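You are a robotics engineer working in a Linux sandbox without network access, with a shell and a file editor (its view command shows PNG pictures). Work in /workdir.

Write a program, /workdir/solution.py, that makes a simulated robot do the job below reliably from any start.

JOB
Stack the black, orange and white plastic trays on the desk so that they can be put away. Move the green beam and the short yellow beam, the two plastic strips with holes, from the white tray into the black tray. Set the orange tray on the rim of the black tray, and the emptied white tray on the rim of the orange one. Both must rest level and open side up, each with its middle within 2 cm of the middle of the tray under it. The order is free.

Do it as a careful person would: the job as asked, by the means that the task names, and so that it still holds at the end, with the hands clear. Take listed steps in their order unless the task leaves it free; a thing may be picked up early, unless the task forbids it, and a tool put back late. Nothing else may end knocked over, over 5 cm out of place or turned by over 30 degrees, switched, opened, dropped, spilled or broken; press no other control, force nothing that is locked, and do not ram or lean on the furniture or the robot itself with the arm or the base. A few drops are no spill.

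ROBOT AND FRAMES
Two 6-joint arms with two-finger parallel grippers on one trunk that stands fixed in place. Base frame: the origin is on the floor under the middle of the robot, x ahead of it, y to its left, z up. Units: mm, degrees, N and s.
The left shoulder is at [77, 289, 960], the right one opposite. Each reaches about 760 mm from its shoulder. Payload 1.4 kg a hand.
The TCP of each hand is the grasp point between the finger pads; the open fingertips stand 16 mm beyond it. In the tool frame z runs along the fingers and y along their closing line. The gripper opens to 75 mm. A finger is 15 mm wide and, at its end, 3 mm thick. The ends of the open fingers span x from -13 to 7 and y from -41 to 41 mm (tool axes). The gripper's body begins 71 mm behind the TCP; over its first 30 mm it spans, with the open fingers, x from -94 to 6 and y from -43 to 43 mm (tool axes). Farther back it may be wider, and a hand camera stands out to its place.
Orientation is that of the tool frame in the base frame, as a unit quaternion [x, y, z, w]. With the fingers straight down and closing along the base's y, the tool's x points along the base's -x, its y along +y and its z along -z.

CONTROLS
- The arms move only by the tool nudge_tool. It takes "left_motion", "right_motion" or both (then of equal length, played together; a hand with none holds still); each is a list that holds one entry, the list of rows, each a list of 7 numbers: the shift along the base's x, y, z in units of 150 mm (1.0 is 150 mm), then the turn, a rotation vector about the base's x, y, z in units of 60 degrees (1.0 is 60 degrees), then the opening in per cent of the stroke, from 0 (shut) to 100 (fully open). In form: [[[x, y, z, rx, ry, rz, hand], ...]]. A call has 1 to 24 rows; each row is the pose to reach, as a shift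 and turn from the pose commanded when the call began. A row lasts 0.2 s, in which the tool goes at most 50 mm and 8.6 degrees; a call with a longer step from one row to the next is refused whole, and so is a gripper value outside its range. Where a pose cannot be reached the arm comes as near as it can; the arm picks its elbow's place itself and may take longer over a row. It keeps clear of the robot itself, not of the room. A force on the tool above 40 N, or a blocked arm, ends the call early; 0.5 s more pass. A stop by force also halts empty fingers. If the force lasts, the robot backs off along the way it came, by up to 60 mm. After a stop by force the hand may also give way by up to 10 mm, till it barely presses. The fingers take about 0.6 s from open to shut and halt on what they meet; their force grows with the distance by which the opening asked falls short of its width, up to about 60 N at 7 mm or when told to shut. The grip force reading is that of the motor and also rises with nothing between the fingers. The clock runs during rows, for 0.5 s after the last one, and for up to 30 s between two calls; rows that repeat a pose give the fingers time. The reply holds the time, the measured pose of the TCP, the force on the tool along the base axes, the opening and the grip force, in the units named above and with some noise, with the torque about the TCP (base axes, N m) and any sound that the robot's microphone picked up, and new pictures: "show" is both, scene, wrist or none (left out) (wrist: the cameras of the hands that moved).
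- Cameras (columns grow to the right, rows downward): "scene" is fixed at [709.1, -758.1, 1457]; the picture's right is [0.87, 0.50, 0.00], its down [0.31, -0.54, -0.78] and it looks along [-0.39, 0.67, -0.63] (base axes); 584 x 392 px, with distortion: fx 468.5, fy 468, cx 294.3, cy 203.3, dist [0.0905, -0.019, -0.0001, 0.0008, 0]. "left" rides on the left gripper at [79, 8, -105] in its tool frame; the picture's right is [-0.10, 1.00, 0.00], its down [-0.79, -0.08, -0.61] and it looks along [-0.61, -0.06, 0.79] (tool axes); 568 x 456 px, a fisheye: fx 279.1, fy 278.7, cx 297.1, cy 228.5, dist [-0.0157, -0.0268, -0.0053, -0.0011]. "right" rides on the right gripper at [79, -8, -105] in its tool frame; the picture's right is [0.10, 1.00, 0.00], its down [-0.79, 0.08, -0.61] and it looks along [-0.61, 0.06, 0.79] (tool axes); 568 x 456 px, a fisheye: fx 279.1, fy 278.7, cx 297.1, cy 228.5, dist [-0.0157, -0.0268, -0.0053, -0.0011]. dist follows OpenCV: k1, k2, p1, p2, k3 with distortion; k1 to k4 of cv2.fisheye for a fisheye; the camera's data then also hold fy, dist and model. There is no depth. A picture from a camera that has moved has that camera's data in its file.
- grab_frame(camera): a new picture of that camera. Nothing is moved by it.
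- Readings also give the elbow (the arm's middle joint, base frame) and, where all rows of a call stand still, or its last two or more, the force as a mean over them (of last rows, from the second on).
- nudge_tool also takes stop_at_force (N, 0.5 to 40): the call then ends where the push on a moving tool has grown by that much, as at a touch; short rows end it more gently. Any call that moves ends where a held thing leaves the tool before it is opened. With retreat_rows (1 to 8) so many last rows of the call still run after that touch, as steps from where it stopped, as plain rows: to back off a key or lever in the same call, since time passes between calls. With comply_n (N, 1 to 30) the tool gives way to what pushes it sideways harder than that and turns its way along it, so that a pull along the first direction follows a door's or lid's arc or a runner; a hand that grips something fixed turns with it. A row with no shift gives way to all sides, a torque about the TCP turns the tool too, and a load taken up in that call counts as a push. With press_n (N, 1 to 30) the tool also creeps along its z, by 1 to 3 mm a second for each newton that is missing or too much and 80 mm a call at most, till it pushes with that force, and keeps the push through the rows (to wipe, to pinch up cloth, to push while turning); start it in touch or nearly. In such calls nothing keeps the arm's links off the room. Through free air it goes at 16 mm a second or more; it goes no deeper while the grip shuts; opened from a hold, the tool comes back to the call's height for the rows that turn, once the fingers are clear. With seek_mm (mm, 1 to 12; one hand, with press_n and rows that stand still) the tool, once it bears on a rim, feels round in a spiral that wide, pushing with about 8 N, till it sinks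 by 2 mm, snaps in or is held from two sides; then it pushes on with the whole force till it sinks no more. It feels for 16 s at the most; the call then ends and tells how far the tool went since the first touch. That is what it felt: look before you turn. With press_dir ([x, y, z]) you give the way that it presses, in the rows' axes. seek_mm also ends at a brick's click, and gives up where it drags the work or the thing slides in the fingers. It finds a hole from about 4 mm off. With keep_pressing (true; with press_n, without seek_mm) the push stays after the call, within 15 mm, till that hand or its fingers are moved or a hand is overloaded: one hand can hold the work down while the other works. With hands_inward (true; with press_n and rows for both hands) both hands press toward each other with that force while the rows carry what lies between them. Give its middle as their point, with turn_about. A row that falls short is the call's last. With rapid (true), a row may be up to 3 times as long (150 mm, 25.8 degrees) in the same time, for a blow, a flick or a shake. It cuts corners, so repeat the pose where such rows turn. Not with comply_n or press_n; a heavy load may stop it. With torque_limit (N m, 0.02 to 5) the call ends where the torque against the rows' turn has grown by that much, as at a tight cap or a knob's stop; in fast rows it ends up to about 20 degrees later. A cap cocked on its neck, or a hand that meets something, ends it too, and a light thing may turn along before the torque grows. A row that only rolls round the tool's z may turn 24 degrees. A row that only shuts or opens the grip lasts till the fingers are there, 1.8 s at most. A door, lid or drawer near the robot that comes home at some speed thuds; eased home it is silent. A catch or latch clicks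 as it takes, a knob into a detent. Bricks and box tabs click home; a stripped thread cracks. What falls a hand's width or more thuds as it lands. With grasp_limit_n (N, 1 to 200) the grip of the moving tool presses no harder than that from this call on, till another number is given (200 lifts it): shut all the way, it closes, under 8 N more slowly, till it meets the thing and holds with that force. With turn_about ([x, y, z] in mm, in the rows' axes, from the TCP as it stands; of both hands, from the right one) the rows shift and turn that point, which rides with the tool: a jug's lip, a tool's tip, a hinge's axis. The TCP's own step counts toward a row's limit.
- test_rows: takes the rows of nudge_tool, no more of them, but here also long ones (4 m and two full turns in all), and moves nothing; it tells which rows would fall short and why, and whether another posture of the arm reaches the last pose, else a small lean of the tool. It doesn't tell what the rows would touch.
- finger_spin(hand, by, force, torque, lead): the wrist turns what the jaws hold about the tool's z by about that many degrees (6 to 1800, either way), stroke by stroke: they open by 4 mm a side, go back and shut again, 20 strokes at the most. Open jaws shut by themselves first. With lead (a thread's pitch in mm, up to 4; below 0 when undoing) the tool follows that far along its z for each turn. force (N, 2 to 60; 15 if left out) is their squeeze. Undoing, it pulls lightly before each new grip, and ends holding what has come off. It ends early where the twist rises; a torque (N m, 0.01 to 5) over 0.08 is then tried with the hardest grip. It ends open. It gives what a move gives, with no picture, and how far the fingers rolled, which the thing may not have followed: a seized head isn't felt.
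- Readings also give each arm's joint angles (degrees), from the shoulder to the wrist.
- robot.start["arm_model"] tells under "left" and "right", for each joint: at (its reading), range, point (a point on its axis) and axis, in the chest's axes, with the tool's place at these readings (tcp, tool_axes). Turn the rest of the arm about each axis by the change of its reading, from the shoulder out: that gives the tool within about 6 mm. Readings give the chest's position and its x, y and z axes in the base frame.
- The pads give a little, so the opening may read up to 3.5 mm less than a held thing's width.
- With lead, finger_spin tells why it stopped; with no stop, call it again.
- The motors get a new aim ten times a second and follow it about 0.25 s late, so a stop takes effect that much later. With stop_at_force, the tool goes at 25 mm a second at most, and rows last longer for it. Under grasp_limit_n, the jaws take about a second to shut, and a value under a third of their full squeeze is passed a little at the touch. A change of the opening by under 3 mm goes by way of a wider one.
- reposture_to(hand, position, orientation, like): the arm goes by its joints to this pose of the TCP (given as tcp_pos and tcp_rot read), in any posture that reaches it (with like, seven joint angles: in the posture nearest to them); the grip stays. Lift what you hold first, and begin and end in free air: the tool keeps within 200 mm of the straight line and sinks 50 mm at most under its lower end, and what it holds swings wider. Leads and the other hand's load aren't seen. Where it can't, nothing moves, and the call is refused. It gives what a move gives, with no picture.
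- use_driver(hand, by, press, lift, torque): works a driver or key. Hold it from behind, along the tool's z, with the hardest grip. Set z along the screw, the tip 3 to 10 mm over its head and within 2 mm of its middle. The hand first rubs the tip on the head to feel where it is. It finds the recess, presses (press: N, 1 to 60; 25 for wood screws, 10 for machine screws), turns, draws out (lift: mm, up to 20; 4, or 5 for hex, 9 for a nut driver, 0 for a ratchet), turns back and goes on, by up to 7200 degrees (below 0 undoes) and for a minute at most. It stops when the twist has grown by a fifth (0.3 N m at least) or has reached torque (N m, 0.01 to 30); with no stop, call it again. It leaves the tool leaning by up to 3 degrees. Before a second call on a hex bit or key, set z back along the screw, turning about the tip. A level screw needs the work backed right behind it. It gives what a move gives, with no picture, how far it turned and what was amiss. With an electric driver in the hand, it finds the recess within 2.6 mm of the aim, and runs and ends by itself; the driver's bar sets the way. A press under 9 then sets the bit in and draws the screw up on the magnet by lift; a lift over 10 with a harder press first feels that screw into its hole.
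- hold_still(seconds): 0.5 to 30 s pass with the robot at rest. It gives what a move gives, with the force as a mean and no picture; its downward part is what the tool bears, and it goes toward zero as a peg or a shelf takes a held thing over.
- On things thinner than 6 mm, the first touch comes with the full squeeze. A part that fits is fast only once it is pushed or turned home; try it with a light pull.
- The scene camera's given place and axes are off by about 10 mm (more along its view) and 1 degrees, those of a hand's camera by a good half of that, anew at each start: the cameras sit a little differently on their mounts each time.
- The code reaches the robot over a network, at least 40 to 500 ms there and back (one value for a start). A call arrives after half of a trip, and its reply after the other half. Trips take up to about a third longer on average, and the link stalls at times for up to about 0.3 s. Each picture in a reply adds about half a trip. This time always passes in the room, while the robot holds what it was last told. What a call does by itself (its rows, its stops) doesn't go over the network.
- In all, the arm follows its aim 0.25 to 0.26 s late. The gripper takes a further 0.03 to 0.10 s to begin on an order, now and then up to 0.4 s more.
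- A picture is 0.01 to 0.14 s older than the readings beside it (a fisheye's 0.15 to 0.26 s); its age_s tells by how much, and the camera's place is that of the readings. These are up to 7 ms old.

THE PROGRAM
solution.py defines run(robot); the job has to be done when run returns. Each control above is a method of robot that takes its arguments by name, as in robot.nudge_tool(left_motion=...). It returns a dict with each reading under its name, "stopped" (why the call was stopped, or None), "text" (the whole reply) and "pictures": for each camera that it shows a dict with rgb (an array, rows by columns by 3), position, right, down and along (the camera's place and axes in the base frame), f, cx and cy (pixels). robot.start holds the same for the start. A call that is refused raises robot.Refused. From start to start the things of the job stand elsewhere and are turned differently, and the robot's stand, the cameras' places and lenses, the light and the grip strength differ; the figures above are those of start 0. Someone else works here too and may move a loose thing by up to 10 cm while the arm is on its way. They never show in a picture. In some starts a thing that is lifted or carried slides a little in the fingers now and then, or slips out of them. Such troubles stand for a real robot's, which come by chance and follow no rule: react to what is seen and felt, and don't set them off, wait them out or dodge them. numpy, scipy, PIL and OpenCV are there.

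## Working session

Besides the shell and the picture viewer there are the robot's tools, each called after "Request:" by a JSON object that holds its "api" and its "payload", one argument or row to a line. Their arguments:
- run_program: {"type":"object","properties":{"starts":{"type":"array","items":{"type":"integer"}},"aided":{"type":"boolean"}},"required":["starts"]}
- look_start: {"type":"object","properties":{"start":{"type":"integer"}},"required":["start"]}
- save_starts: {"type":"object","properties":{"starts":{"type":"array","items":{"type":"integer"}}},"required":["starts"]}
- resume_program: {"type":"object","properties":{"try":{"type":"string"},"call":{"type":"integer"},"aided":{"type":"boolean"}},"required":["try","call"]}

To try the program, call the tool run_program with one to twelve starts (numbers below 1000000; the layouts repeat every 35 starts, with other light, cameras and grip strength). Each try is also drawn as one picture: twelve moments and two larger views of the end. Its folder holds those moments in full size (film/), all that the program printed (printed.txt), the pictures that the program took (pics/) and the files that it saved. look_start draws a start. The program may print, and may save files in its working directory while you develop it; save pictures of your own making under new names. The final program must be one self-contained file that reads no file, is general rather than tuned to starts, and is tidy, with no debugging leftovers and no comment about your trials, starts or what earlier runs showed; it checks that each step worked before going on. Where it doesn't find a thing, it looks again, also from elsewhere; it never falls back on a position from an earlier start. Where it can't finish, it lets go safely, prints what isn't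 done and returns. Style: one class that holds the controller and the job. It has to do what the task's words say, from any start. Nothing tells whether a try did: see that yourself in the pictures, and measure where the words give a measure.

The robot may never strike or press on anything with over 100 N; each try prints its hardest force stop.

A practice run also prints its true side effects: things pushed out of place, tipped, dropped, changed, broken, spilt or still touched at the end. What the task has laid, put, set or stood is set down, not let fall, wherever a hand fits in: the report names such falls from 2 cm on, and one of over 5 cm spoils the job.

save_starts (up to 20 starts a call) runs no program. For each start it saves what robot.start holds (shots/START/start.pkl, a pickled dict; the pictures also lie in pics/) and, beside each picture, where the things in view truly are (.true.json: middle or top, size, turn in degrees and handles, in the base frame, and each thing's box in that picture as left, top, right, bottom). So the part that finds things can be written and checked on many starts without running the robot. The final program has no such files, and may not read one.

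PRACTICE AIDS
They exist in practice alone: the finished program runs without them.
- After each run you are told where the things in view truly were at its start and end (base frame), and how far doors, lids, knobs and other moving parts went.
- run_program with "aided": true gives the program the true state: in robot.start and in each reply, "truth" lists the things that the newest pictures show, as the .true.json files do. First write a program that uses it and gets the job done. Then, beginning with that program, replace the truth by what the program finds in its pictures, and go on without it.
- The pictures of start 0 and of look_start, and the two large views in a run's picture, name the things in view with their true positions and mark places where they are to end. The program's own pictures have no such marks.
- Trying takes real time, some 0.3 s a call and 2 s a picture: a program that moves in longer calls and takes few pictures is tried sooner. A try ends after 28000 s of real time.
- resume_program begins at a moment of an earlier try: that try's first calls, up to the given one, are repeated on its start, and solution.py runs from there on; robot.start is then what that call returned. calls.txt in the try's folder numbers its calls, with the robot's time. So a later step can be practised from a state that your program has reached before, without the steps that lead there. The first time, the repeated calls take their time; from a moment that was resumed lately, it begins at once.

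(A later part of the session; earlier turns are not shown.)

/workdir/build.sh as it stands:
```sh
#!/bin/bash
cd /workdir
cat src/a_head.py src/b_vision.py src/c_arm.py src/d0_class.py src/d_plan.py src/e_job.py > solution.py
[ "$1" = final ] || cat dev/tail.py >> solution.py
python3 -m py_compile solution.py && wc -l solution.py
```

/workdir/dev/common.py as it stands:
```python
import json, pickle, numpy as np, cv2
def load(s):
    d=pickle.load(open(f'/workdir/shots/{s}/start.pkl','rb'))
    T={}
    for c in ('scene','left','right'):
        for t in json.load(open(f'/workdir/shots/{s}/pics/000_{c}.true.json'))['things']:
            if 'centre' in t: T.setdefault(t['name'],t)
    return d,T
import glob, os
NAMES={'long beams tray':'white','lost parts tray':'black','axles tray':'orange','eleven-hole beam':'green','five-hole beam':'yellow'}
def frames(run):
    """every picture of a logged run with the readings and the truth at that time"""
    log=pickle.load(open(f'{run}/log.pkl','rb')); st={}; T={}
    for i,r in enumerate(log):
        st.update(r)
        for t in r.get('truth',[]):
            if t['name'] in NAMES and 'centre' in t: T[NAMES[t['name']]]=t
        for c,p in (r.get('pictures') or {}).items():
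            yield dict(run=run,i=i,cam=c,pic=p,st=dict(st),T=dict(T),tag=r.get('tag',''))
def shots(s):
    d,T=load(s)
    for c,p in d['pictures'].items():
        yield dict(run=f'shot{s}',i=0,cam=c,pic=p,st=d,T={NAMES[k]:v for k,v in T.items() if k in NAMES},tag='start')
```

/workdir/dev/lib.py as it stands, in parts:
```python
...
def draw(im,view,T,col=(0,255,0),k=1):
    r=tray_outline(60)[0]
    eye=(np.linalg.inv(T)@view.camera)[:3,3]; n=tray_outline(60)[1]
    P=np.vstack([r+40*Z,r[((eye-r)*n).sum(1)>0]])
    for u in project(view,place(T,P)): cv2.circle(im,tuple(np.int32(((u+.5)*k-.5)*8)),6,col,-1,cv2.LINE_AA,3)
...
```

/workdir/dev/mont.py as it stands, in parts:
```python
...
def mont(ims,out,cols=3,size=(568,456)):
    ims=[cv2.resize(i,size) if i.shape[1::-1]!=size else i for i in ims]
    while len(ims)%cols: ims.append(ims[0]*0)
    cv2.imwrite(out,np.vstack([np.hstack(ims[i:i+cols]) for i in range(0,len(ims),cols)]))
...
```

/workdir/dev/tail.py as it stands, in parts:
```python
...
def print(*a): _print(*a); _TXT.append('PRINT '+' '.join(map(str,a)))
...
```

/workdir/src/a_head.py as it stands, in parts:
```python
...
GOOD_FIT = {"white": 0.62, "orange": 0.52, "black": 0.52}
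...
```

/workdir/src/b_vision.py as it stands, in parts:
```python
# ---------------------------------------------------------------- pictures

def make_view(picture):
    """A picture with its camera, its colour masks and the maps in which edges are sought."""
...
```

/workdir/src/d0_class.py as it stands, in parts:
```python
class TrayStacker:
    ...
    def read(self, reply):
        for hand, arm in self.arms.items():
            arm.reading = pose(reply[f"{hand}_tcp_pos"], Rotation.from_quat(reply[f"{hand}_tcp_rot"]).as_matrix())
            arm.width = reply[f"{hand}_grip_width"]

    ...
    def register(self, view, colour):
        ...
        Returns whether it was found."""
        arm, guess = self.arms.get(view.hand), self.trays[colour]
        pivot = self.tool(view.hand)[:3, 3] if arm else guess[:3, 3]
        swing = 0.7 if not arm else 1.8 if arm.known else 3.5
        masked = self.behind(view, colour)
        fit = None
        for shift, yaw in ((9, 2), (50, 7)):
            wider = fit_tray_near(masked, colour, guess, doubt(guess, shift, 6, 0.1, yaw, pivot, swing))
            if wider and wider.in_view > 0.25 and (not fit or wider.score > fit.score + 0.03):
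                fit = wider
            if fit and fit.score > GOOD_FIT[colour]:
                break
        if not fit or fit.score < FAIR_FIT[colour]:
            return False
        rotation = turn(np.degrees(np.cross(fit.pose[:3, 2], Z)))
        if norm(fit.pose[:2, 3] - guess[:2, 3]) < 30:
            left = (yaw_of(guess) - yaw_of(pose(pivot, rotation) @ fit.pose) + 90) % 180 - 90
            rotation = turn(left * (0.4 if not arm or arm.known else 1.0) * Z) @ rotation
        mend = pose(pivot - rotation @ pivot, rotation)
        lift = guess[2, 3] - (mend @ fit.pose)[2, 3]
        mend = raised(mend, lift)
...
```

View /workdir/dev/m0.png

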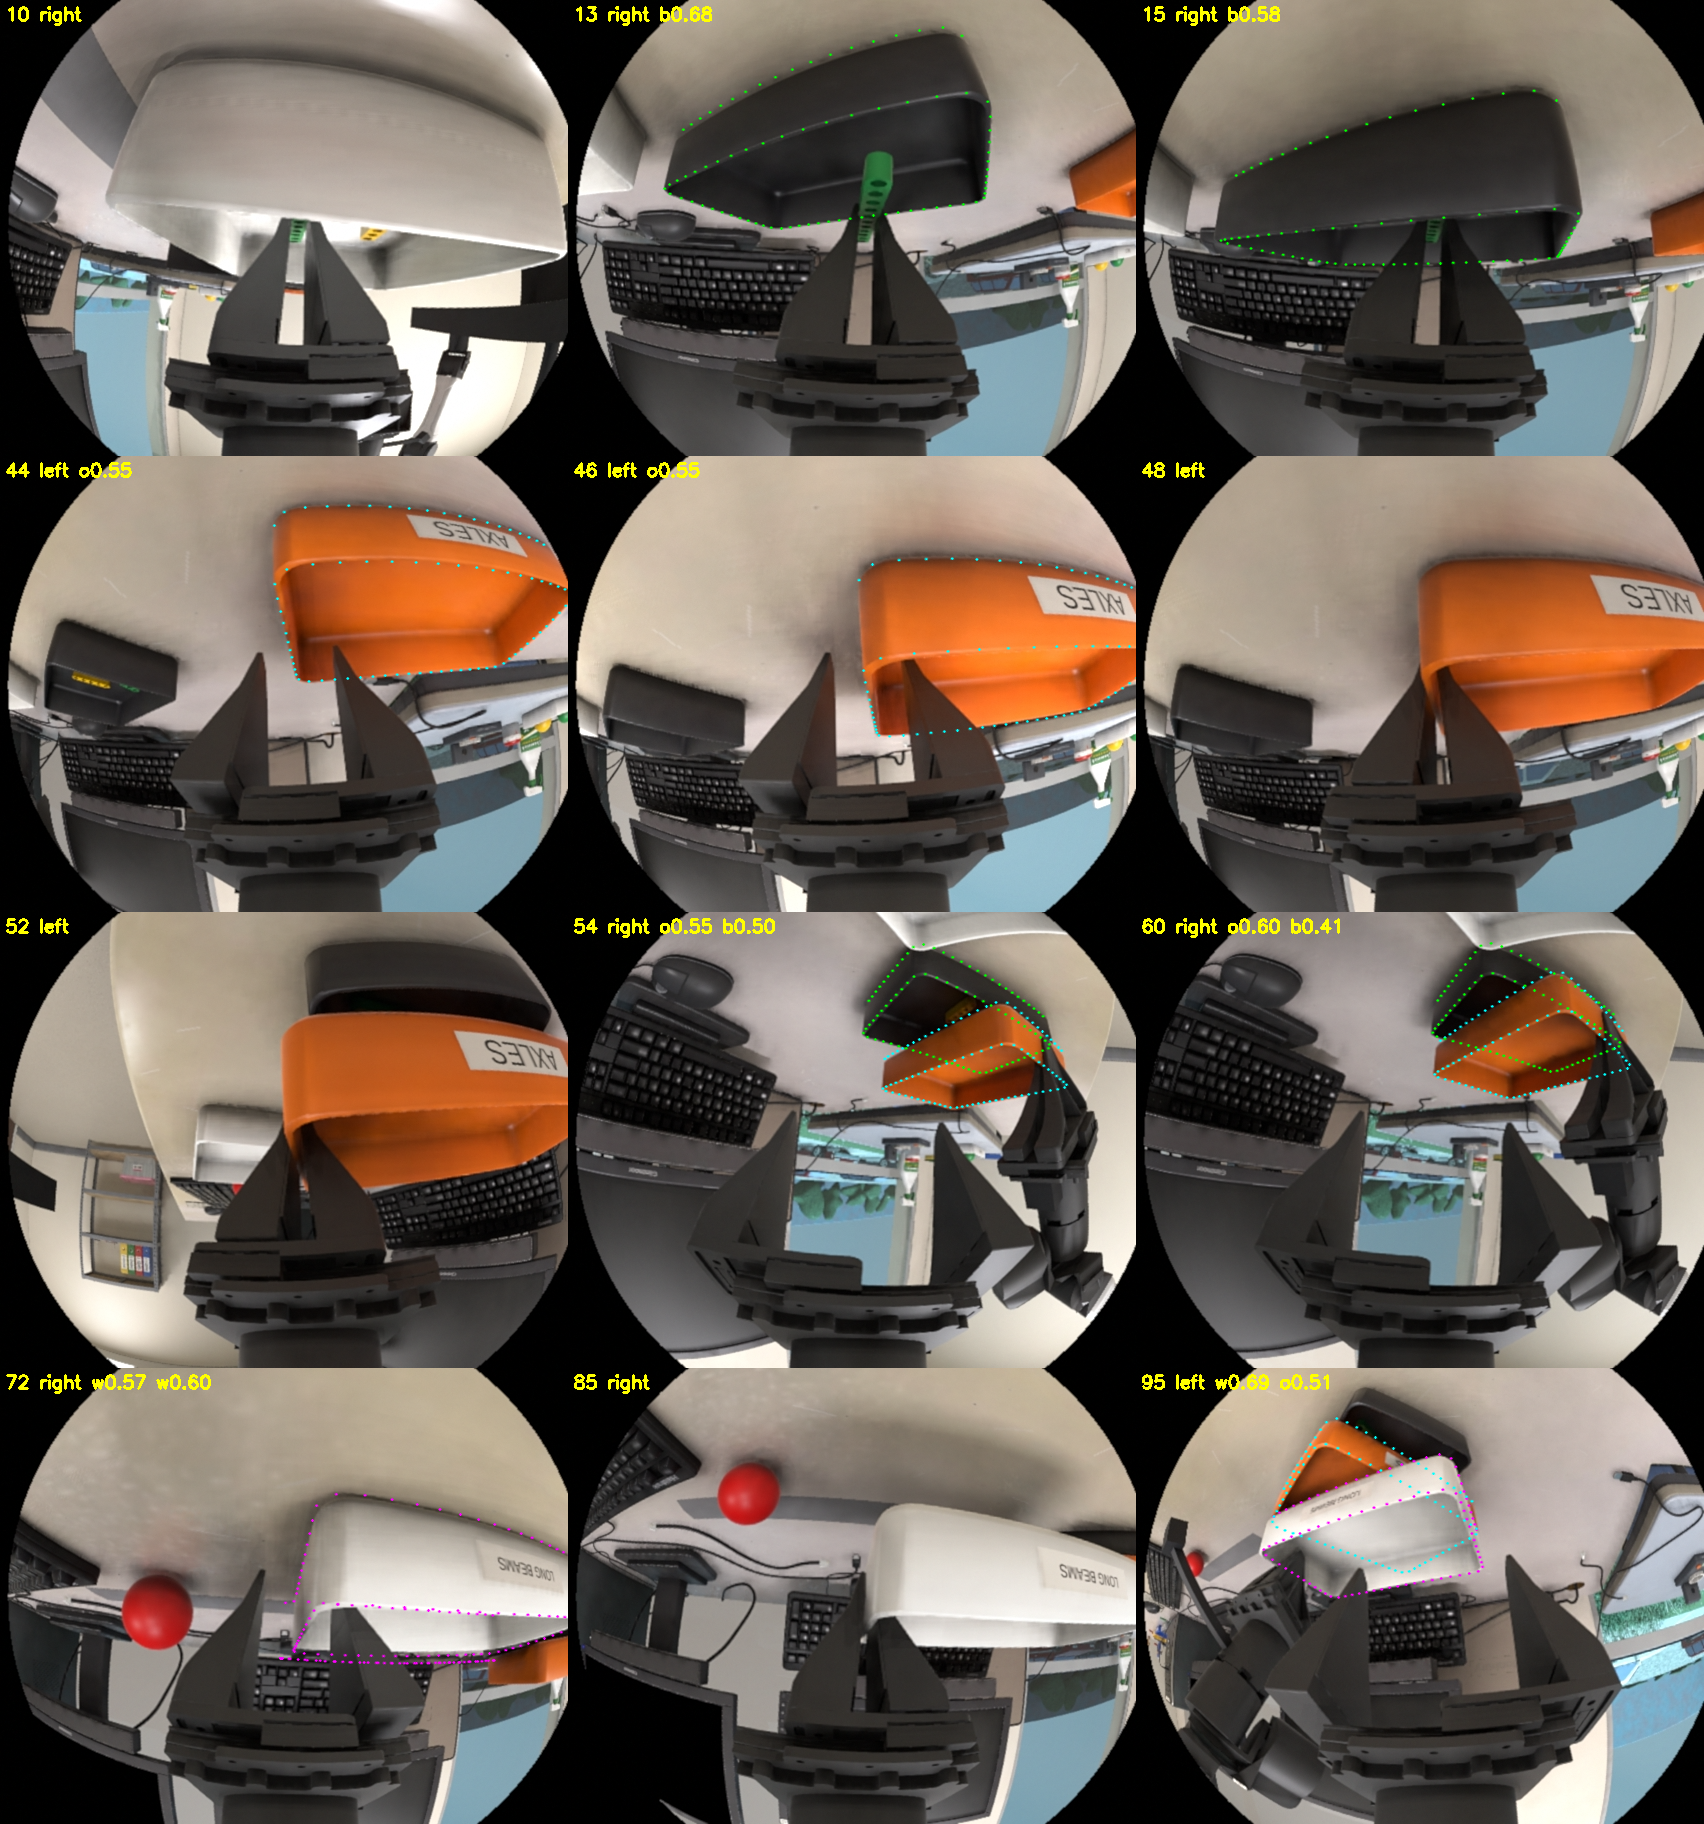

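```bash
cd /workdir && python3 - <<'E'
p='src/d0_class.py'; s=open(p).read()
s=s.replace('''            if fit and fit.score > GOOD_FIT[colour]:
                break
''','''            if fit and fit.score > GOOD_FIT[colour] or view.camera[2, 3] < guess[2, 3] + 105:
                break
''').replace("wider.score > fit.score + 0.03","wider.score > fit.score + 0.05")
open(p,'w').write(s)
E
./build.sh
```

```text
1018 solution.py
```

Request:
{"api": "run_program", "payload": {
  "starts": [1,2,3,4,5,6],
  "aided": true
}}

```text
start 1: the program ran to its end; ended at 43 s after 22 calls; force stops 0; side effects: none; picture: runs/007_start1/film.png
truly, at the start (base frame, mm): eleven-hole beam middle [550.0, -230.0, 749.0], turned -90.0 degrees; lost parts tray top [531.0, 82.0, 743.0], turned 168.0 degrees; five-hole beam middle [505.0, -230.0, 749.0], turned -90.0 degrees; axles tray middle [574.0, 322.0, 760.0], turned -90.0 degrees; lost parts tray middle [531.0, 82.0, 760.0], turned 168.0 degrees; long beams tray middle [530.0, -230.0, 760.0], turned -90.0 degrees; main keyboard first control key middle [437.0, -519.0, 757.0], slid to -0.0 (shut 0.0, open 4.0); main keyboard first system key middle [443.0, -542.0, 757.0], slid to -0.0 (shut 0.0, open 4.0); main keyboard first shift key middle [458.0, -523.0, 757.0], slid to -0.0 (shut 0.0, open 4.0); main keyboard first alt key middle [450.0, -565.0, 757.0], slid to -0.0 (shut 0.0, open 4.0); main keyboard letter z key middle [466.0, -553.0, 757.0], slid to -0.0 (shut 0.0, open 4.0); main keyboard caps lock key middle [475.0, -513.0, 757.0], slid to -0.0 (shut 0.0, open 4.0); main keyboard letter a key middle [482.0, -539.0, 757.0], slid to -0.0 (shut 0.0, open 4.0); main keyboard letter x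 key middle [471.0, -571.0, 757.0], slid to -0.0 (shut 0.0, open 4.0); main keyboard tab key middle [492.0, -506.0, 757.0], slid to -0.0 (shut 0.0, open 4.0); main keyboard letter s key middle [487.0, -557.0, 757.0], slid to -0.0 (shut 0.0, open 4.0)
truly, at the end (base frame, mm): eleven-hole beam middle [500.0, 91.0, 749.0], turned -147.0 degrees; lost parts tray top [530.0, 85.0, 743.0], turned 168.0 degrees; five-hole beam middle [512.0, -230.0, 749.0], turned -90.0 degrees; axles tray middle [574.0, 322.0, 760.0], turned -90.0 degrees; lost parts tray middle [530.0, 85.0, 760.0], turned 168.0 degrees; long beams tray middle [537.0, -230.0, 760.0], turned -90.0 degrees; link lead second plug middle [710.0, 314.0, 744.0], turned 163.0 degrees; spare keyboard first control key middle [927.0, -18.0, 794.0], slid to -0.0 (shut 0.0, open 4.0); spare keyboard first system key middle [923.0, -42.0, 794.0], slid to -0.0 (shut 0.0, open 4.0); spare mouse middle [807.0, -232.0, 758.0], turned -174.0 degrees; spare keyboard first shift key middle [932.0, -28.0, 811.0], slid to -0.0 (shut 0.0, open 4.0)
truly, parts that move: main keyboard first control key slides from 0 (shut) to 4 (open) mm: -0 at the start, -0 to -0 on the way, -0 at the end; main keyboard first system key slides from 0 (shut) to 4 (open) mm: -0 at the start, -0 to -0 on the way, -0 at the end; main keyboard first shift key slides from 0 (shut) to 4 (open) mm: -0 at the start, -0 to -0 on the way, -0 at the end; main keyboard first alt key slides from 0 (shut) to 4 (open) mm: -0 at the start, -0 to -0 on the way, -0 at the end; main keyboard letter z key slides from 0 (shut) to 4 (open) mm: -0 at the start, -0 to -0 on the way, -0 at the end; main keyboard caps lock key slides from 0 (shut) to 4 (open) mm: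 -0 at the start, -0 to -0 on the way, -0 at the end; main keyboard letter a key slides from 0 (shut) to 4 (open) mm: -0 at the start, -0 to -0 on the way, -0 at the end; main keyboard letter x key slides from 0 (shut) to 4 (open) mm: -0 at the start, -0 to -0 on the way, -0 at the end
maximum recursion depth exceeded
    return _wrapfunc(a, 'clip', a_min, a_max, out=out, **kwargs)
    return bound(*args, **kwds)
RecursionError: maximum recursion depth exceeded

start 2: the program ran to its end; ended at 179 s after 93 calls; force stops 0; side effects: none; picture: runs/007_start2/film.png
truly, at the start (base frame, mm): eleven-hole beam middle [550.0, -230.0, 749.0], turned -90.0 degrees; lost parts tray top [549.0, 40.0, 743.0], turned -4.0 degrees; five-hole beam middle [505.0, -230.0, 749.0], turned -90.0 degrees; axles tray middle [460.0, 228.0, 760.0], turned -90.0 degrees; lost parts tray middle [549.0, 40.0, 760.0], turned -4.0 degrees; long beams tray middle [530.0, -230.0, 760.0], turned -90.0 degrees; main keyboard first control key middle [437.0, -519.0, 757.0], slid to -0.0 (shut 0.0, open 4.0); main keyboard first system key middle [443.0, -542.0, 757.0], slid to -0.0 (shut 0.0, open 4.0); main keyboard first alt key middle [450.0, -565.0, 757.0], slid to -0.0 (shut 0.0, open 4.0); main keyboard first shift key middle [458.0, -523.0, 757.0], slid to -0.0 (shut 0.0, open 4.0); main keyboard letter z key middle [466.0, -553.0, 757.0], slid to -0.0 (shut 0.0, open 4.0); main keyboard letter x key middle [471.0, -571.0, 757.0], slid to -0.0 (shut 0.0, open 4.0); main keyboard caps lock key middle [475.0, -513.0, 757.0], slid to -0.0 (shut 0.0, open 4.0); main keyboard letter a key middle [482.0, -539.0, 757.0], slid to -0.0 (shut 0.0, open 4.0); main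 keyboard letter c key middle [477.0, -590.0, 757.0], slid to -0.0 (shut 0.0, open 4.0); main keyboard letter s key middle [487.0, -557.0, 757.0], slid to -0.0 (shut 0.0, open 4.0)
truly, at the end (base frame, mm): five-hole beam middle [513.0, 69.0, 749.0], turned -150.0 degrees; axles tray middle [554.0, 44.0, 800.0], turned -104.0 degrees; lost parts tray middle [554.0, 36.0, 760.0], turned -4.0 degrees; long beams tray middle [555.0, 46.0, 840.0], turned -15.0 degrees; main keyboard first control key middle [437.0, -519.0, 757.0], slid to -0.0 (shut 0.0, open 4.0); main keyboard first shift key middle [458.0, -523.0, 757.0], slid to -0.0 (shut 0.0, open 4.0); main keyboard caps lock key middle [475.0, -513.0, 757.0], slid to -0.0 (shut 0.0, open 4.0); main keyboard first system key middle [443.0, -542.0, 757.0], slid to -0.0 (shut 0.0, open 4.0); main keyboard tab key middle [492.0, -506.0, 757.0], slid to -0.0 (shut 0.0, open 4.0); main keyboard grave key middle [509.0, -496.0, 757.0], slid to -0.0 (shut 0.0, open 4.0); main keyboard letter a key middle [482.0, -539.0, 757.0], slid to -0.0 (shut 0.0, open 4.0); red ball middle [570.0, -418.0, 766.0], turned -90.0 degrees; main keyboard letter z key middle [466.0, -553.0, 757.0], slid to -0.0 (shut 0.0, open 4.0); main keyboard letter q key middle [499.0, -529.0, 757.0], slid to -0.0 (shut 0.0, open 4.0); main keyboard first alt key middle [450.0, -565.0, 757.0], slid to -0.0 (shut 0.0, open 4.0); main keyboard digit one key middle [514.0, -514.0, 757.0], slid to -0.0 (shut 0.0, open 4.0)
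truly, parts that move: main keyboard first control key slides from 0 (shut) to 4 (open) mm: -0 at the start, -0 to -0 on the way, -0 at the end; main keyboard first system key slides from 0 (shut) to 4 (open) mm: -0 at the start, -0 to -0 on the way, -0 at the end; main keyboard first alt key slides from 0 (shut) to 4 (open) mm: -0 at the start, -0 to -0 on the way, -0 at the end; main keyboard first shift key slides from 0 (shut) to 4 (open) mm: -0 at the start, -0 to -0 on the way, -0 at the end; main keyboard letter z key slides from 0 (shut) to 4 (open) mm: -0 at the start, -0 to -0 on the way, -0 at the end; main keyboard letter x key slides from 0 (shut) to 4 (open) mm: -0 at the start, -0 to -0 on the way, -0 at the end; main keyboard caps lock key slides from 0 (shut) to 4 (open) mm: -0 at the start, -0 to -0 on the way, -0 at the end; main keyboard letter a key slides from 0 (shut) to 4 (open) mm: -0 at the start, -0 to -0 on the way, -0 at the end

start 3: the program ran to its end; ended at 23 s after 8 calls; force stops 0; side effects: none; picture: runs/007_start3/film.png
truly, at the start (base frame, mm): eleven-hole beam middle [550.0, -180.0, 749.0], turned -90.0 degrees; lost parts tray top [605.0, 94.0, 743.0], turned 23.0 degrees; five-hole beam middle [505.0, -180.0, 749.0], turned -90.0 degrees; axles tray middle [481.0, 404.0, 760.0], turned -90.0 degrees; lost parts tray middle [605.0, 94.0, 760.0], turned 23.0 degrees; long beams tray middle [530.0, -180.0, 760.0], turned -90.0 degrees; main keyboard first control key middle [437.0, -469.0, 757.0], slid to -0.0 (shut 0.0, open 4.0); main keyboard first system key middle [443.0, -492.0, 757.0], slid to -0.0 (shut 0.0, open 4.0); main keyboard first shift key middle [458.0, -473.0, 757.0],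 slid to -0.0 (shut 0.0, open 4.0); main keyboard first alt key middle [450.0, -515.0, 757.0], slid to -0.0 (shut 0.0, open 4.0); main keyboard caps lock key middle [475.0, -463.0, 757.0], slid to -0.0 (shut 0.0, open 4.0); main keyboard letter z key middle [466.0, -503.0, 757.0], slid to -0.0 (shut 0.0, open 4.0); main keyboard letter a key middle [482.0, -489.0, 757.0], slid to -0.0 (shut 0.0, open 4.0); main keyboard letter x key middle [471.0, -521.0, 757.0], slid to -0.0 (shut 0.0, open 4.0); main keyboard tab key middle [492.0, -456.0, 757.0], slid to -0.0 (shut 0.0, open 4.0); main keyboard letter s key middle [487.0, -507.0, 757.0], slid to -0.0 (shut 0.0, open 4.0)
truly, at the end (base frame, mm): eleven-hole beam middle [550.0, -180.0, 749.0], turned -90.0 degrees; lost parts tray top [605.0, 94.0, 743.0], turned 23.0 degrees; five-hole beam middle [505.0, -180.0, 749.0], turned -90.0 degrees; axles tray middle [481.0, 404.0, 760.0], turned -90.0 degrees; lost parts tray middle [605.0, 94.0, 760.0], turned 23.0 degrees; long beams tray middle [530.0, -180.0, 760.0], turned -90.0 degrees; red ball middle [570.0, -368.0, 766.0], turned -90.0 degrees; main keyboard escape key middle [535.0, -439.0, 757.0], slid to -0.0 (shut 0.0, open 4.0); spare mouse second button middle [796.0, -210.0, 764.0], slid to -0.0 (shut 0.0, open 1.0); main keyboard grave key middle [509.0, -446.0, 757.0], slid to -0.0 (shut 0.0, open 4.0); spare mouse middle [807.0, -182.0, 758.0], turned -174.0 degrees; main keyboard tab key middle [492.0, -456.0, 757.0], slid to -0.0 (shut 0.0, open 4.0); main keyboard digit one key middle [514.0, -464.0, 757.0], slid to -0.0 (shut 0.0, open 4.0); spare mouse main button middle [825.0, -207.0, 764.0], slid to -0.0 (shut 0.0, open 1.0); main keyboard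 caps lock key middle [475.0, -463.0, 757.0], slid to -0.0 (shut 0.0, open 4.0); main keyboard function one key middle [545.0, -475.0, 757.0], slid to -0.0 (shut 0.0, open 4.0)
truly, parts that move: main keyboard first control key slides from 0 (shut) to 4 (open) mm: -0 at the start, -0 to -0 on the way, -0 at the end; main keyboard first system key slides from 0 (shut) to 4 (open) mm: -0 at the start, -0 to -0 on the way, -0 at the end; main keyboard first shift key slides from 0 (shut) to 4 (open) mm: -0 at the start, -0 to -0 on the way, -0 at the end; main keyboard first alt key slides from 0 (shut) to 4 (open) mm: -0 at the start, -0 to -0 on the way, -0 at the end; main keyboard caps lock key slides from 0 (shut) to 4 (open) mm: -0 at the start, -0 to -0 on the way, -0 at the end; main keyboard letter z key slides from 0 (shut) to 4 (open) mm: -0 at the start, -0 to -0 on the way, -0 at the end; main keyboard letter a key slides from 0 (shut) to 4 (open) mm: -0 at the start, -0 to -0 on the way, -0 at the end; main keyboard letter x key slides from 0 (shut) to 4 (open) mm: -0 at the start, -0 to -0 on the way, -0 at the end
the green beam is not to be seen
~^^^^^^^^^^^^^^^^^^^^^^^^
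  File "solution.py", line 963, in retry
    return step(*what)
  File "solution.py", line 883, in move_beam
    goal = self.approach(hand, aim, (52, 10), 3.5)
  File "solution.py", line 858, in approach
    goal = aim(True)
  File "solution.py", line 880, in aim
    raise RuntimeError(f"the {colour} beam is not to be seen")
RuntimeError: the green beam is not to be seen

start 4: the program ran to its end; ended at 46 s after 19 calls; force stops 0; side effects: none; picture: runs/007_start4/film.png
truly, at the start (base frame, mm): eleven-hole beam middle [550.0, -230.0, 749.0], turned -90.0 degrees; lost parts tray top [475.0, 22.0, 743.0], turned -84.0 degrees; five-hole beam middle [505.0, -230.0, 749.0], turned -90.0 degrees; axles tray middle [592.0, 348.0, 760.0], turned -90.0 degrees; lost parts tray middle [475.0, 22.0, 760.0], turned -84.0 degrees; long beams tray middle [530.0, -230.0, 760.0], turned -90.0 degrees; main keyboard first control key middle [437.0, -519.0, 757.0], slid to -0.0 (shut 0.0, open 4.0); main keyboard first system key middle [443.0, -542.0, 757.0], slid to -0.0 (shut 0.0, open 4.0); main keyboard first shift key middle [458.0, -523.0, 757.0], slid to -0.0 (shut 0.0, open 4.0); main keyboard first alt key middle [450.0, -565.0, 757.0], slid to -0.0 (shut 0.0, open 4.0); main keyboard caps lock key middle [475.0, -513.0, 757.0], slid to -0.0 (shut 0.0, open 4.0); main keyboard letter z key middle [466.0, -553.0, 757.0], slid to -0.0 (shut 0.0, open 4.0); main keyboard letter a key middle [482.0, -539.0, 757.0], slid to -0.0 (shut 0.0, open 4.0); main keyboard tab key middle [492.0, -506.0, 757.0], slid to -0.0 (shut 0.0, open 4.0); main keyboard letter x key middle [471.0, -571.0, 757.0], slid to -0.0 (shut 0.0, open 4.0); main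 keyboard letter s key middle [487.0, -557.0, 757.0], slid to -0.0 (shut 0.0, open 4.0)
truly, at the end (base frame, mm): eleven-hole beam middle [483.0, -20.0, 749.0], turned -44.0 degrees; lost parts tray top [475.0, 22.0, 743.0], turned -84.0 degrees; five-hole beam middle [507.0, -230.0, 749.0], turned -90.0 degrees; axles tray middle [592.0, 348.0, 760.0], turned -90.0 degrees; lost parts tray middle [475.0, 22.0, 760.0], turned -84.0 degrees; long beams tray middle [533.0, -230.0, 760.0], turned -90.0 degrees; spare mouse middle [807.0, -232.0, 758.0], turned -174.0 degrees; spare mouse second button middle [796.0, -260.0, 764.0], slid to -0.0 (shut 0.0, open 1.0); link lead second plug middle [710.0, 314.0, 744.0], turned 163.0 degrees; red ball middle [570.0, -418.0, 766.0], turned -90.0 degrees; programming lead square plug middle [767.0, -326.0, 745.0], turned 93.0 degrees; spare keyboard first alt key middle [920.0, -65.0, 794.0], slid to -0.0 (shut 0.0, open 4.0); spare keyboard first system key middle [923.0, -42.0, 794.0], slid to -0.0 (shut 0.0, open 4.0); spare keyboard space key middle [911.0, -133.0, 794.0], slid to -0.0 (shut 0.0, open 4.0); spare keyboard first control key middle [927.0, -18.0, 794.0], slid to -0.0 (shut 0.0, open 4.0)
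truly, parts that move: main keyboard first control key slides from 0 (shut) to 4 (open) mm: -0 at the start, -0 to -0 on the way, -0 at the end; main keyboard first system key slides from 0 (shut) to 4 (open) mm: -0 at the start, -0 to -0 on the way, -0 at the end; main keyboard first shift key slides from 0 (shut) to 4 (open) mm: -0 at the start, -0 to -0 on the way, -0 at the end; main keyboard first alt key slides from 0 (shut) to 4 (open) mm: -0 at the start, -0 to -0 on the way, -0 at the end; main keyboard caps lock key slides from 0 (shut) to 4 (open) mm: -0 at the start, -0 to -0 on the way, -0 at the end; main keyboard letter z key slides from 0 (shut) to 4 (open) mm: -0 at the start, -0 to -0 on the way, -0 at the end; main keyboard letter a key slides from 0 (shut) to 4 (open) mm: -0 at the start, -0 to -0 on the way, -0 at the end; main keyboard tab key slides from 0 (shut) to 4 (open) mm: -0 at the start, -0 to -0 on the way, -0 at the end
the thing has been moved
the white tray is not where it was
5)
  File "solution.py", line 858, in approach
    goal = aim(True)
  File "solution.py", line 879, in aim
    if anew and not self.find_beam(self.observe(hand, "white"), colour):
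                                   ~~~~~~~~~~~~^^^^^^^^^^^^^^^
  File "solution.py", line 841, in observe
    raise RuntimeError(f"the {colour} tray is not where it was")
RuntimeError: the white tray is not where it was

start 5: the program ran to its end; ended at 63 s after 30 calls; force stops 0; side effects: none; picture: runs/007_start5/film.png
truly, at the start (base frame, mm): eleven-hole beam middle [500.0, -180.0, 749.0], turned -90.0 degrees; lost parts tray top [455.0, 66.0, 743.0], turned -176.0 degrees; five-hole beam middle [455.0, -180.0, 749.0], turned -90.0 degrees; axles tray middle [405.0, 277.0, 760.0], turned -90.0 degrees; lost parts tray middle [455.0, 66.0, 760.0], turned -176.0 degrees; long beams tray middle [480.0, -180.0, 760.0], turned -90.0 degrees; main keyboard first system key middle [393.0, -492.0, 757.0], slid to -0.0 (shut 0.0, open 4.0); main keyboard first control key middle [387.0, -469.0, 757.0], slid to -0.0 (shut 0.0, open 4.0); main keyboard first alt key middle [400.0, -515.0, 757.0], slid to -0.0 (shut 0.0, open 4.0); main keyboard first shift key middle [408.0, -473.0, 757.0], slid to -0.0 (shut 0.0, open 4.0); main keyboard letter z key middle [416.0, -503.0, 757.0], slid to -0.0 (shut 0.0, open 4.0); main keyboard letter x key middle [422.0, -521.0, 757.0], slid to -0.0 (shut 0.0, open 4.0); main keyboard letter c key middle [427.0, -539.0, 757.0], slid to -0.0 (shut 0.0, open 4.0); main keyboard letter a key middle [432.0, -489.0, 757.0], slid to -0.0 (shut 0.0, open 4.0); main keyboard caps lock key middle [425.0, -463.0, 757.0], slid to -0.0 (shut 0.0, open 4.0); main keyboard letter s key middle [437.0, -507.0, 757.0], slid to -0.0 (shut 0.0, open 4.0)
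truly, at the end (base frame, mm): eleven-hole beam middle [439.0, 53.0, 749.0], turned -140.0 degrees; lost parts tray top [465.0, 75.0, 743.0], turned -177.0 degrees; five-hole beam middle [462.0, -180.0, 749.0], turned -90.0 degrees; axles tray middle [405.0, 277.0, 760.0], turned -90.0 degrees; lost parts tray middle [465.0, 75.0, 760.0], turned -177.0 degrees; long beams tray middle [488.0, -180.0, 760.0], turned -90.0 degrees; spare mouse middle [757.0, -182.0, 758.0], turned -174.0 degrees; spare mouse second button middle [746.0, -210.0, 764.0], slid to -0.0 (shut 0.0, open 1.0); link lead second plug middle [660.0, 364.0, 744.0], turned 163.0 degrees; spare mouse wheel middle [760.0, -210.0, 764.0], turned to -0.0 degrees (shut 0.0, open 360.0); red ball middle [520.0, -368.0, 766.0], turned -90.0 degrees; spare mouse main button middle [775.0, -207.0, 764.0], slid to -0.0 (shut 0.0, open 1.0); programming lead square plug middle [717.0, -275.0, 745.0], turned 93.0 degrees; spare keyboard first alt key middle [870.0, -15.0, 794.0], slid to -0.0 (shut 0.0, open 4.0); spare keyboard first system key middle [873.0, 9.0, 794.0], slid to -0.0 (shut 0.0, open 4.0)
truly, parts that move: main keyboard first system key slides from 0 (shut) to 4 (open) mm: -0 at the start, -0 to -0 on the way, -0 at the end; main keyboard first control key slides from 0 (shut) to 4 (open) mm: -0 at the start, -0 to -0 on the way, -0 at the end; main keyboard first alt key slides from 0 (shut) to 4 (open) mm: -0 at the start, -0 to -0 on the way, -0 at the end; main keyboard first shift key slides from 0 (shut) to 4 (open) mm: -0 at the start, -0 to -0 on the way, -0 at the end; main keyboard letter z key slides from 0 (shut) to 4 (open) mm: -0 at the start, -0 to -0 on the way, -0 at the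 end; main keyboard letter x key slides from 0 (shut) to 4 (open) mm: -0 at the start, -0 to -0 on the way, -0 at the end; main keyboard letter c key slides from 0 (shut) to 4 (open) mm: -0 at the start, -0 to -0 on the way, -0 at the end; main keyboard letter a key slides from 0 (shut) to 4 (open) mm: -0 at the start, -0 to -0 on the way, -0 at the end
maximum recursion depth exceeded
    return _wrapfunc(a, 'clip', a_min, a_max, out=out, **kwargs)
    return bound(*args, **kwds)
RecursionError: maximum recursion depth exceeded

start 6: the program ran to its end; ended at 124 s after 69 calls; force stops 0; side effects: none; picture: runs/007_start6/film.png
truly, at the start (base frame, mm): eleven-hole beam middle [550.0, -230.0, 749.0], turned -90.0 degrees; lost parts tray top [576.0, 15.0, 743.0], turned 167.0 degrees; five-hole beam middle [505.0, -230.0, 749.0], turned -90.0 degrees; axles tray middle [594.0, 226.0, 760.0], turned -90.0 degrees; lost parts tray middle [576.0, 15.0, 760.0], turned 167.0 degrees; long beams tray middle [530.0, -230.0, 760.0], turned -90.0 degrees; main keyboard first control key middle [437.0, -519.0, 757.0], slid to -0.0 (shut 0.0, open 4.0); main keyboard first system key middle [443.0, -542.0, 757.0], slid to -0.0 (shut 0.0, open 4.0); main keyboard first alt key middle [450.0, -565.0, 757.0], slid to -0.0 (shut 0.0, open 4.0); main keyboard first shift key middle [458.0, -523.0, 757.0], slid to -0.0 (shut 0.0, open 4.0); main keyboard letter z key middle [466.0, -553.0, 757.0], slid to -0.0 (shut 0.0, open 4.0); main keyboard letter x key middle [471.0, -571.0, 757.0], slid to -0.0 (shut 0.0, open 4.0); main keyboard caps lock key middle [475.0, -513.0, 757.0], slid to -0.0 (shut 0.0, open 4.0); main keyboard letter a key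 middle [482.0, -539.0, 757.0], slid to -0.0 (shut 0.0, open 4.0); main keyboard letter c key middle [477.0, -590.0, 757.0], slid to -0.0 (shut 0.0, open 4.0); main keyboard letter s key middle [487.0, -557.0, 757.0], slid to -0.0 (shut 0.0, open 4.0)
truly, at the end (base frame, mm): eleven-hole beam middle [548.0, 26.0, 749.0], turned -146.0 degrees; lost parts tray top [578.0, 17.0, 743.0], turned 167.0 degrees; axles tray middle [586.0, 9.0, 800.0], turned -80.0 degrees; lost parts tray middle [578.0, 17.0, 760.0], turned 167.0 degrees; long beams tray middle [535.0, -230.0, 760.0], turned -90.0 degrees; red ball middle [570.0, -418.0, 766.0], turned -90.0 degrees; link lead second plug middle [710.0, 314.0, 744.0], turned 163.0 degrees; spare mouse second button middle [796.0, -260.0, 764.0], slid to -0.0 (shut 0.0, open 1.0); spare mouse middle [807.0, -232.0, 758.0], turned -174.0 degrees; programming lead square plug middle [767.0, -326.0, 745.0], turned 93.0 degrees; spare mouse wheel middle [810.0, -260.0, 764.0], turned to -0.0 degrees (shut 0.0, open 360.0); spare mouse main button middle [825.0, -257.0, 764.0], slid to -0.0 (shut 0.0, open 1.0); sensor cable plug middle [788.0, -373.0, 743.0], turned 10.0 degrees; main keyboard tab key middle [492.0, -506.0, 757.0], slid to -0.0 (shut 0.0, open 4.0); main keyboard caps lock key middle [475.0, -513.0, 757.0], slid to -0.0 (shut 0.0, open 4.0); main keyboard first control key middle [437.0, -519.0, 757.0], slid to -0.0 (shut 0.0, open 4.0)
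truly, parts that move: main keyboard first control key slides from 0 (shut) to 4 (open) mm: -0 at the start, -0 to -0 on the way, -0 at the end; main keyboard first system key slides from 0 (shut) to 4 (open) mm: -0 at the start, -0 to -0 on the way, -0 at the end; main keyboard first alt key slides from 0 (shut) to 4 (open) mm: -0 at the start, -0 to -0 on the way, -0 at the end; main keyboard first shift key slides from 0 (shut) to 4 (open) mm: -0 at the start, -0 to -0 on the way, -0 at the end; main keyboard letter z key slides from 0 (shut) to 4 (open) mm: -0 at the start, -0 to -0 on the way, -0 at the end; main keyboard letter x key slides from 0 (shut) to 4 (open) mm: -0 at the start, -0 to -0 on the way, -0 at the end; main keyboard caps lock key slides from 0 (shut) to 4 (open) mm: -0 at the start, -0 to -0 on the way, -0 at the end; main keyboard letter a key slides from 0 (shut) to 4 (open) mm: -0 at the start, -0 to -0 on the way, -0 at the end
the white tray is not where it was
elf.approach(hand, aim, (45, 0), 3)
    ~~~~~~~~~~~~~^^^^^^^^^^^^^^^^^^^^^^^
  File "solution.py", line 858, in approach
    goal = aim(True)
  File "solution.py", line 917, in aim
    self.observe(hand, colour)
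    ~~~~~~~~~~~~^^^^^^^^^^^^^^
  File "solution.py", line 841, in observe
    raise RuntimeError(f"the {colour} tray is not where it was")
RuntimeError: the white tray is not where it was
```

```bash
cd /workdir && cat > dev/tr.py <<'E'
"""tr.py run from to: trace lines with the truth's changes"""
import sys,glob,pickle,re,numpy as np
from common import NAMES
run=sorted(glob.glob(f'/workdir/runs/{sys.argv[1]}'+('' if 'start' in sys.argv[1] else '*')))[-1]
a,b=(int(sys.argv[2]),int(sys.argv[3])) if len(sys.argv)>3 else (0,9999)
skip=sys.argv[4] if len(sys.argv)>4 else None
log=pickle.load(open(run+'/log.pkl','rb')); T={}; ch={}
for i,r in enumerate(log):
    for t in r.get('truth',[]):
        if t['name'] in NAMES and 'centre' in t:
            n=NAMES[t['name']]; v=np.r_[t['centre'],t['yaw']]
            if n in T and np.abs(T[n]-v).max()>1.5: ch.setdefault(i,[]).append('%s->%s'%(n,np.round(v).astype(int).tolist())); T[n]=v
            T.setdefault(n,v)
n=0
for l in open(run+'/trace.txt'):
    m=re.match(r'\[(\d+)\]',l)
    if m: n=int(m.group(1))
    if a<=n<=b and not (skip and re.search(skip,l)):
        print(re.sub(r' +',' ',l.rstrip())[:130]+(' TRUE '+' '.join(ch[n]) if m and n in ch else ''))
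E
cd dev; python3 tr.py 007_start5 3 19 "fit"; echo; python3 tr.py 007_start3 3 8|head -22; echo; python3 tr.py 007_start4 15 19 | head -30;  python3 tr.py 007_start6 62 69 | head -22
```

```text
[3] look right
 register white True [ 481.1 -173.3 740. 90. ] twist [ 1.1 1.2 -0.2] lift 2.59
 beam green True [ 501.7 -173.5 744. 89.9]
 beam yellow True [ 456.4 -174.1 744. -90.2]
 plan right green [-11. 0.4 17.6] [ 0. 15.5 -2.3] 0.73
[4] t=19.4 right rows=23 p=[501.9, -184.8, 811.3] F=[-1.5, 0.7, 1.3] w=31.7
 miss [-0.7 0.3 -0.3 0.2 0.3 -0.2] ang [89.9 15.5 -2.3]
[5] look right
 register white True [ 482.4 -176.4 740. 89.7] twist [-0.8 0.4 0.1] lift 2.57
 beam green True [ 502.4 -174.5 744. 90. ]
[6] t=23.3 right rows=8 p=[503.0, -185.3, 769.5] F=[0.2, -0.8, 1.9] w=31.7
 miss [-1.1 -0.2 -0.5 -0. 0.3 -0.1] ang [90. 15.5 -2.3]
[7] look right
 register white True [ 480.5 -174. 740. 89.9] twist [-1.7 0.4 0.5] lift 1.33
 beam green True [ 500.3 -173. 744. 90.2]
[8] t=25.9 right rows=4 p=[501.3, -184.4, 763.1] F=[3.3, -0.3, 3.2] w=31.7
 miss [-1.4 0.4 -2.8 0.1 -0. 0. ] ang [90.2 15.5 -2.3]
[9] t=27.4 right rows=2 p=[501.3, -184.6, 763.0] F=[1.8, 0.0, 2.6] w=8.7 TRUE yellow->[462, -180, 749, -90] white->[488, -180, 760, -90]
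[10] look right
[11] t=31.0 right rows=6 p=[500.9, -184.2, 816.3] F=[2.6, 0.0, -1.8] w=8.6 TRUE green->[500, -180, 801, -90]
 miss [ 0.4 -0.3 0.5 0. -0.1 -0.2] ang [90.1 15.2 -2.2]
[12] t=34.1 right rows=12 p=[424.7, 43.5, 815.0] F=[-4.9, -5.6, -0.1] w=8.6 TRUE green->[434, 38, 798, -137]
 miss [-2.9 13.3 -0.1 0.3 -0.2 -3.2] ang [39.3 16.5 0.4]
[13] look right
 register black True [453.5 79.4 740. 4.1] twist [ 0.3 0.7 -0.3] lift -1.52
[14] t=36.9 right rows=4 p=[420.4, 46.7, 813.9] F=[-1.8, -1.9, -0.2] w=8.6 TRUE green->[430, 41, 797, -137]
 miss [-0.5 15.1 3.9 1.2 -0.1 -4. ] ang [39.1 16.5 0.4]
[15] look right
 register black True [453.1 79.9 740. 4.1] twist [ 0.7 1.5 -0.4] lift -0.44
[16] t=39.7 right rows=4 p=[418.3, 47.0, 806.5] F=[-1.8, -1.8, -0.4] w=8.6 TRUE green->[428, 41, 789, -136]
 miss [ 1.2 15.3 10.2 2. -0.2 -4.3] ang [39.1 16.5 0.4]
[17] look right
 register black True [453.2 80.2 740. 4. ] twist [ 0.7 2.2 -0.5] lift 0.55
[18] t=42.5 right rows=5 p=[414.7, 46.3, 803.8] F=[-0.1, -0.6, -1.4] w=8.6 TRUE green->[424, 41, 786, -137]
 miss [ 4.8 16.3 11.9 2.5 -0.7 -4.2] ang [39. 16.5 0.4]
[19] t=45.4 right rows=10 p=[416.8, 46.7, 784.7] F=[0.4, 0.6, 4.1] w=8.6 TRUE green->[426, 41, 769, -137]
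 miss [ 2.7 15.9 -11. 2. 0.4 -4.1] ang [39. 16.5 0.4]

[3] look right
 fit white 0.71 0.99 [ 531. -171.7 738. 88.4] tilt 1.9 [0.5 0.3 0.5 0.8 0.4 0.4]
 register white True [ 530. -176.3 740. 89.3] twist [ 1.6 0.4 -1.3] lift 1.97
 fit orange None
 fit black 0.67 1.00 [612.6 104.2 738.7 22. ] tilt 0.3 [1.1 1.8 1.2 0.4 0.4 0.6]
 beam green True [ 550.4 -176.8 744. -90.8]
 beam yellow True [ 505.3 -175.5 744. 89.1]
 plan right green [19.4 -0.7 17.1] [180. 40.6 -3.6] 4.73
[4] t=18.4 right rows=24 p=[551.6, -196.1, 813.4] F=[0.0, 0.6, 2.0] w=32.1
 miss [-2.1 -0.1 -2.3 0.2 0.6 0. ] ang [89.2 40.6 -3.6]
[5] look right
 fit white 0.66 0.81 [ 531.8 -178.6 743.5 88.6] tilt 2.8 [0.2 0.4 0.2 0.2 0.4 0.2]
 register white True [ 529.2 -181.2 740. 88.8] twist [-0.1 2.6 -0.4] lift -1.69
 beam green True [ 549.4 -180.1 744. -91.2]
[6] t=22.1 right rows=9 p=[548.1, -199.4, 772.8] F=[-1.4, 1.8, 2.0] w=32.1
 miss [ 0.2 -0. -0. 0. 0. -0.3] ang [88.8 40.6 -3.6]
[7] look right
 fit white 0.59 0.75 [ 531. -177.4 740.2 89.1] tilt 0.2 [0.7 0.3 0.2 0.2 0.2 0.4]
 register white True [ 531.1 -177.5 740. 89. ] twist [ 0.1 2.7 -0.4] lift -1.75
 beam green False [ 549.4 -180.1 744. -91.2]
PRINT the green beam is not to be seen
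[8] look scene

[15] t=37.6 right rows=15 p=[521.5, -261.5, 882.8] F=[-9.7, -0.8, -1.5] w=75.2 TRUE green->[483, -20, 749, -44]
 miss [-0.6 0.1 1.4 0.1 -0.3 -0.2] ang [38.7 10.7 0. ]
[16] look right
 fit white 0.78 0.95 [ 532. -231.5 740.3 90. ] tilt 1.1 [0.3 0.3 0.6 0.4 0.5 0.2]
 register white True [ 534.7 -232.4 740. 89.9] twist [-0.2 0.1 -0. ] lift 3.02
 fit orange None
 fit black 0.67 0.64 [478.4 23.5 737.5 95.3] tilt 1.0 [0.8 2.9 1.7 0.5 0.6 0.6]
 beam green True [486.5 -23.1 744. -43. ]
 beam yellow True [ 509.2 -231.7 744. -90.7]
 plan right green [-10. -0.8 17.8] [ 0. 14.5 4.4] 0.92
[17] t=45.5 right rows=22 p=[478.8, -15.4, 813.5] F=[0.1, 0.0, 1.6] w=32.9
 miss [-0.1 -1.5 -2.7 -0.2 0.2 0.1] ang [-43. 14.5 4.4]
[18] look right
 fit white None
 fit white 0.16 0.00 [ 534.7 -232.4 740. 89.9] tilt 0.0 [50.5 50.1 9.3 1.8 1.8 7.2]
 register white False [ 534.7 -232.4 740. 89.9] twist [-0.2 0.1 -0. ] lift 3.02
PRINT the white tray is not where it was
[19] look scene
Traceback (most recent call last):
 File "solution.py", line 1014, in run
 try: _run(_Proxy(robot))
 ~~~~^^^^^^^^^^^^^^^
 File "solution.py", line 972, in run
 TrayStacker(robot).run()
 ~~~~~~~~~~~~~~~~~~~~~~^^
 File "solution.py", line 954, in run
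 self.retry(self.move_beam, colour)
 ~~~~~~~~~~^^^^^^^^^^^^^^^^^^^^^^^^
 File "solution.py", line 963, in retry
 return step(*what)
[62] look right
[63] t=112.7 right rows=9 p=[519.4, -253.4, 895.1] F=[-5.1, -1.1, 0.2] w=75.0
 miss [-1.3 0.2 -0.5 0.1 -0.1 0. ] ang [66. 10. 0.]
[64] look right
 fit white 0.80 0.97 [ 533.8 -229.8 739. 90.3] tilt 0.4 [0.4 0.3 0.6 0.4 0.7 0.2]
 register white True [ 534.1 -228.8 740. 90.8] twist [-2.4 -0.3 -1.2] lift -0.54
 fit orange 0.69 0.92 [584.2 13.8 778.6 100.6] tilt 0.3 [0.8 2.1 1.1 0.4 0.4 0.6]
 fit black 0.39 0.17 [577.9 25.3 739.8 -12.3] tilt 0.0 [4.4 2.8 2. 0.7 0.7 1.3]
 plan right white orange [93.8 17. 27. ] [-90. 28.8 -0. ] 2.94
[65] t=118.7 right rows=19 p=[514.8, -135.1, 812.1] F=[-0.2, -1.2, 1.1] w=36.2
 miss [ 1.1 -0.2 0.4 -0.1 0.2 -0. ] ang [ 0.8 28.8 0. ]
[66] t=121.6 left rows=9 p=[553.9, 156.7, 943.2] F=[2.1, -0.6, -1.4] w=74.9
 miss [-1.2 -0.3 -0.9 0.3 0.3 -0.1] ang [-21.4 30.2 -0. ]
[67] look left
 fit orange 0.66 1.00 [598.6 4.4 782.2 101.7] tilt 1.6 [1.1 1.2 1.1 0.4 0.6 0.4]
 register orange True [594.2 7.4 780. 101.3] twist [-2.1 -0.1 -0.8] lift 3.94
[68] look right
 fit white 0.46 0.88 [ 542.3 -220.5 741. 91.1] tilt 2.6 [0.8 0.3 0.8 0.5 0.7 0.4]
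 fit white 0.45 0.88 [ 543. -220.8 739.8 90.7] tilt 2.3 [0.8 0.3 1. 0.7 0.7 0.4]
 register white False [ 534.1 -228.8 740. 90.8] twist [-2.4 -0.3 -1.2] lift -0.54
PRINT the white tray is not where it was
[69] look scene
```

```bash
cd /workdir/dev; cat > show.py <<'E'
"""show.py run call call ... run call ...: the pictures of runs with the fits drawn"""
from lib import *
ims=[]
for a in sys.argv[1:]:
    if 'start' in a: run=a; log=pickle.load(open(f'/workdir/runs/{a}/log.pkl','rb')); continue
    i=int(a); r=log[i]
    for c,p in (r.get('pictures') or {}).items():
        v=make_view(p); im=np.ascontiguousarray(p['rgb'][:,:,::-1]); txt=f'{run[-7:]} {i} {c}'
        for col,P,cam,sc,hid in r.get('fits',[]):
            v.camera=cam; draw(im,v,P,{'white':(255,0,255),'black':(0,255,0),'orange':(255,255,0)}[col]); txt+=' %s%.2f'%(col[0],sc)
        cv2.putText(im,txt,(5,20),0,0.6,(0,255,255),2); ims.append(im)
n=len(ims); mont(ims[:12],'/workdir/dev/m0.png',1 if n==1 else 2 if n in(2,4) else 3,(568,456) if n<5 else (480,385))
E
python3 show.py 007_start3 5 7 007_start4 5 16 18 007_start6 68
```

```text
(no output)
```

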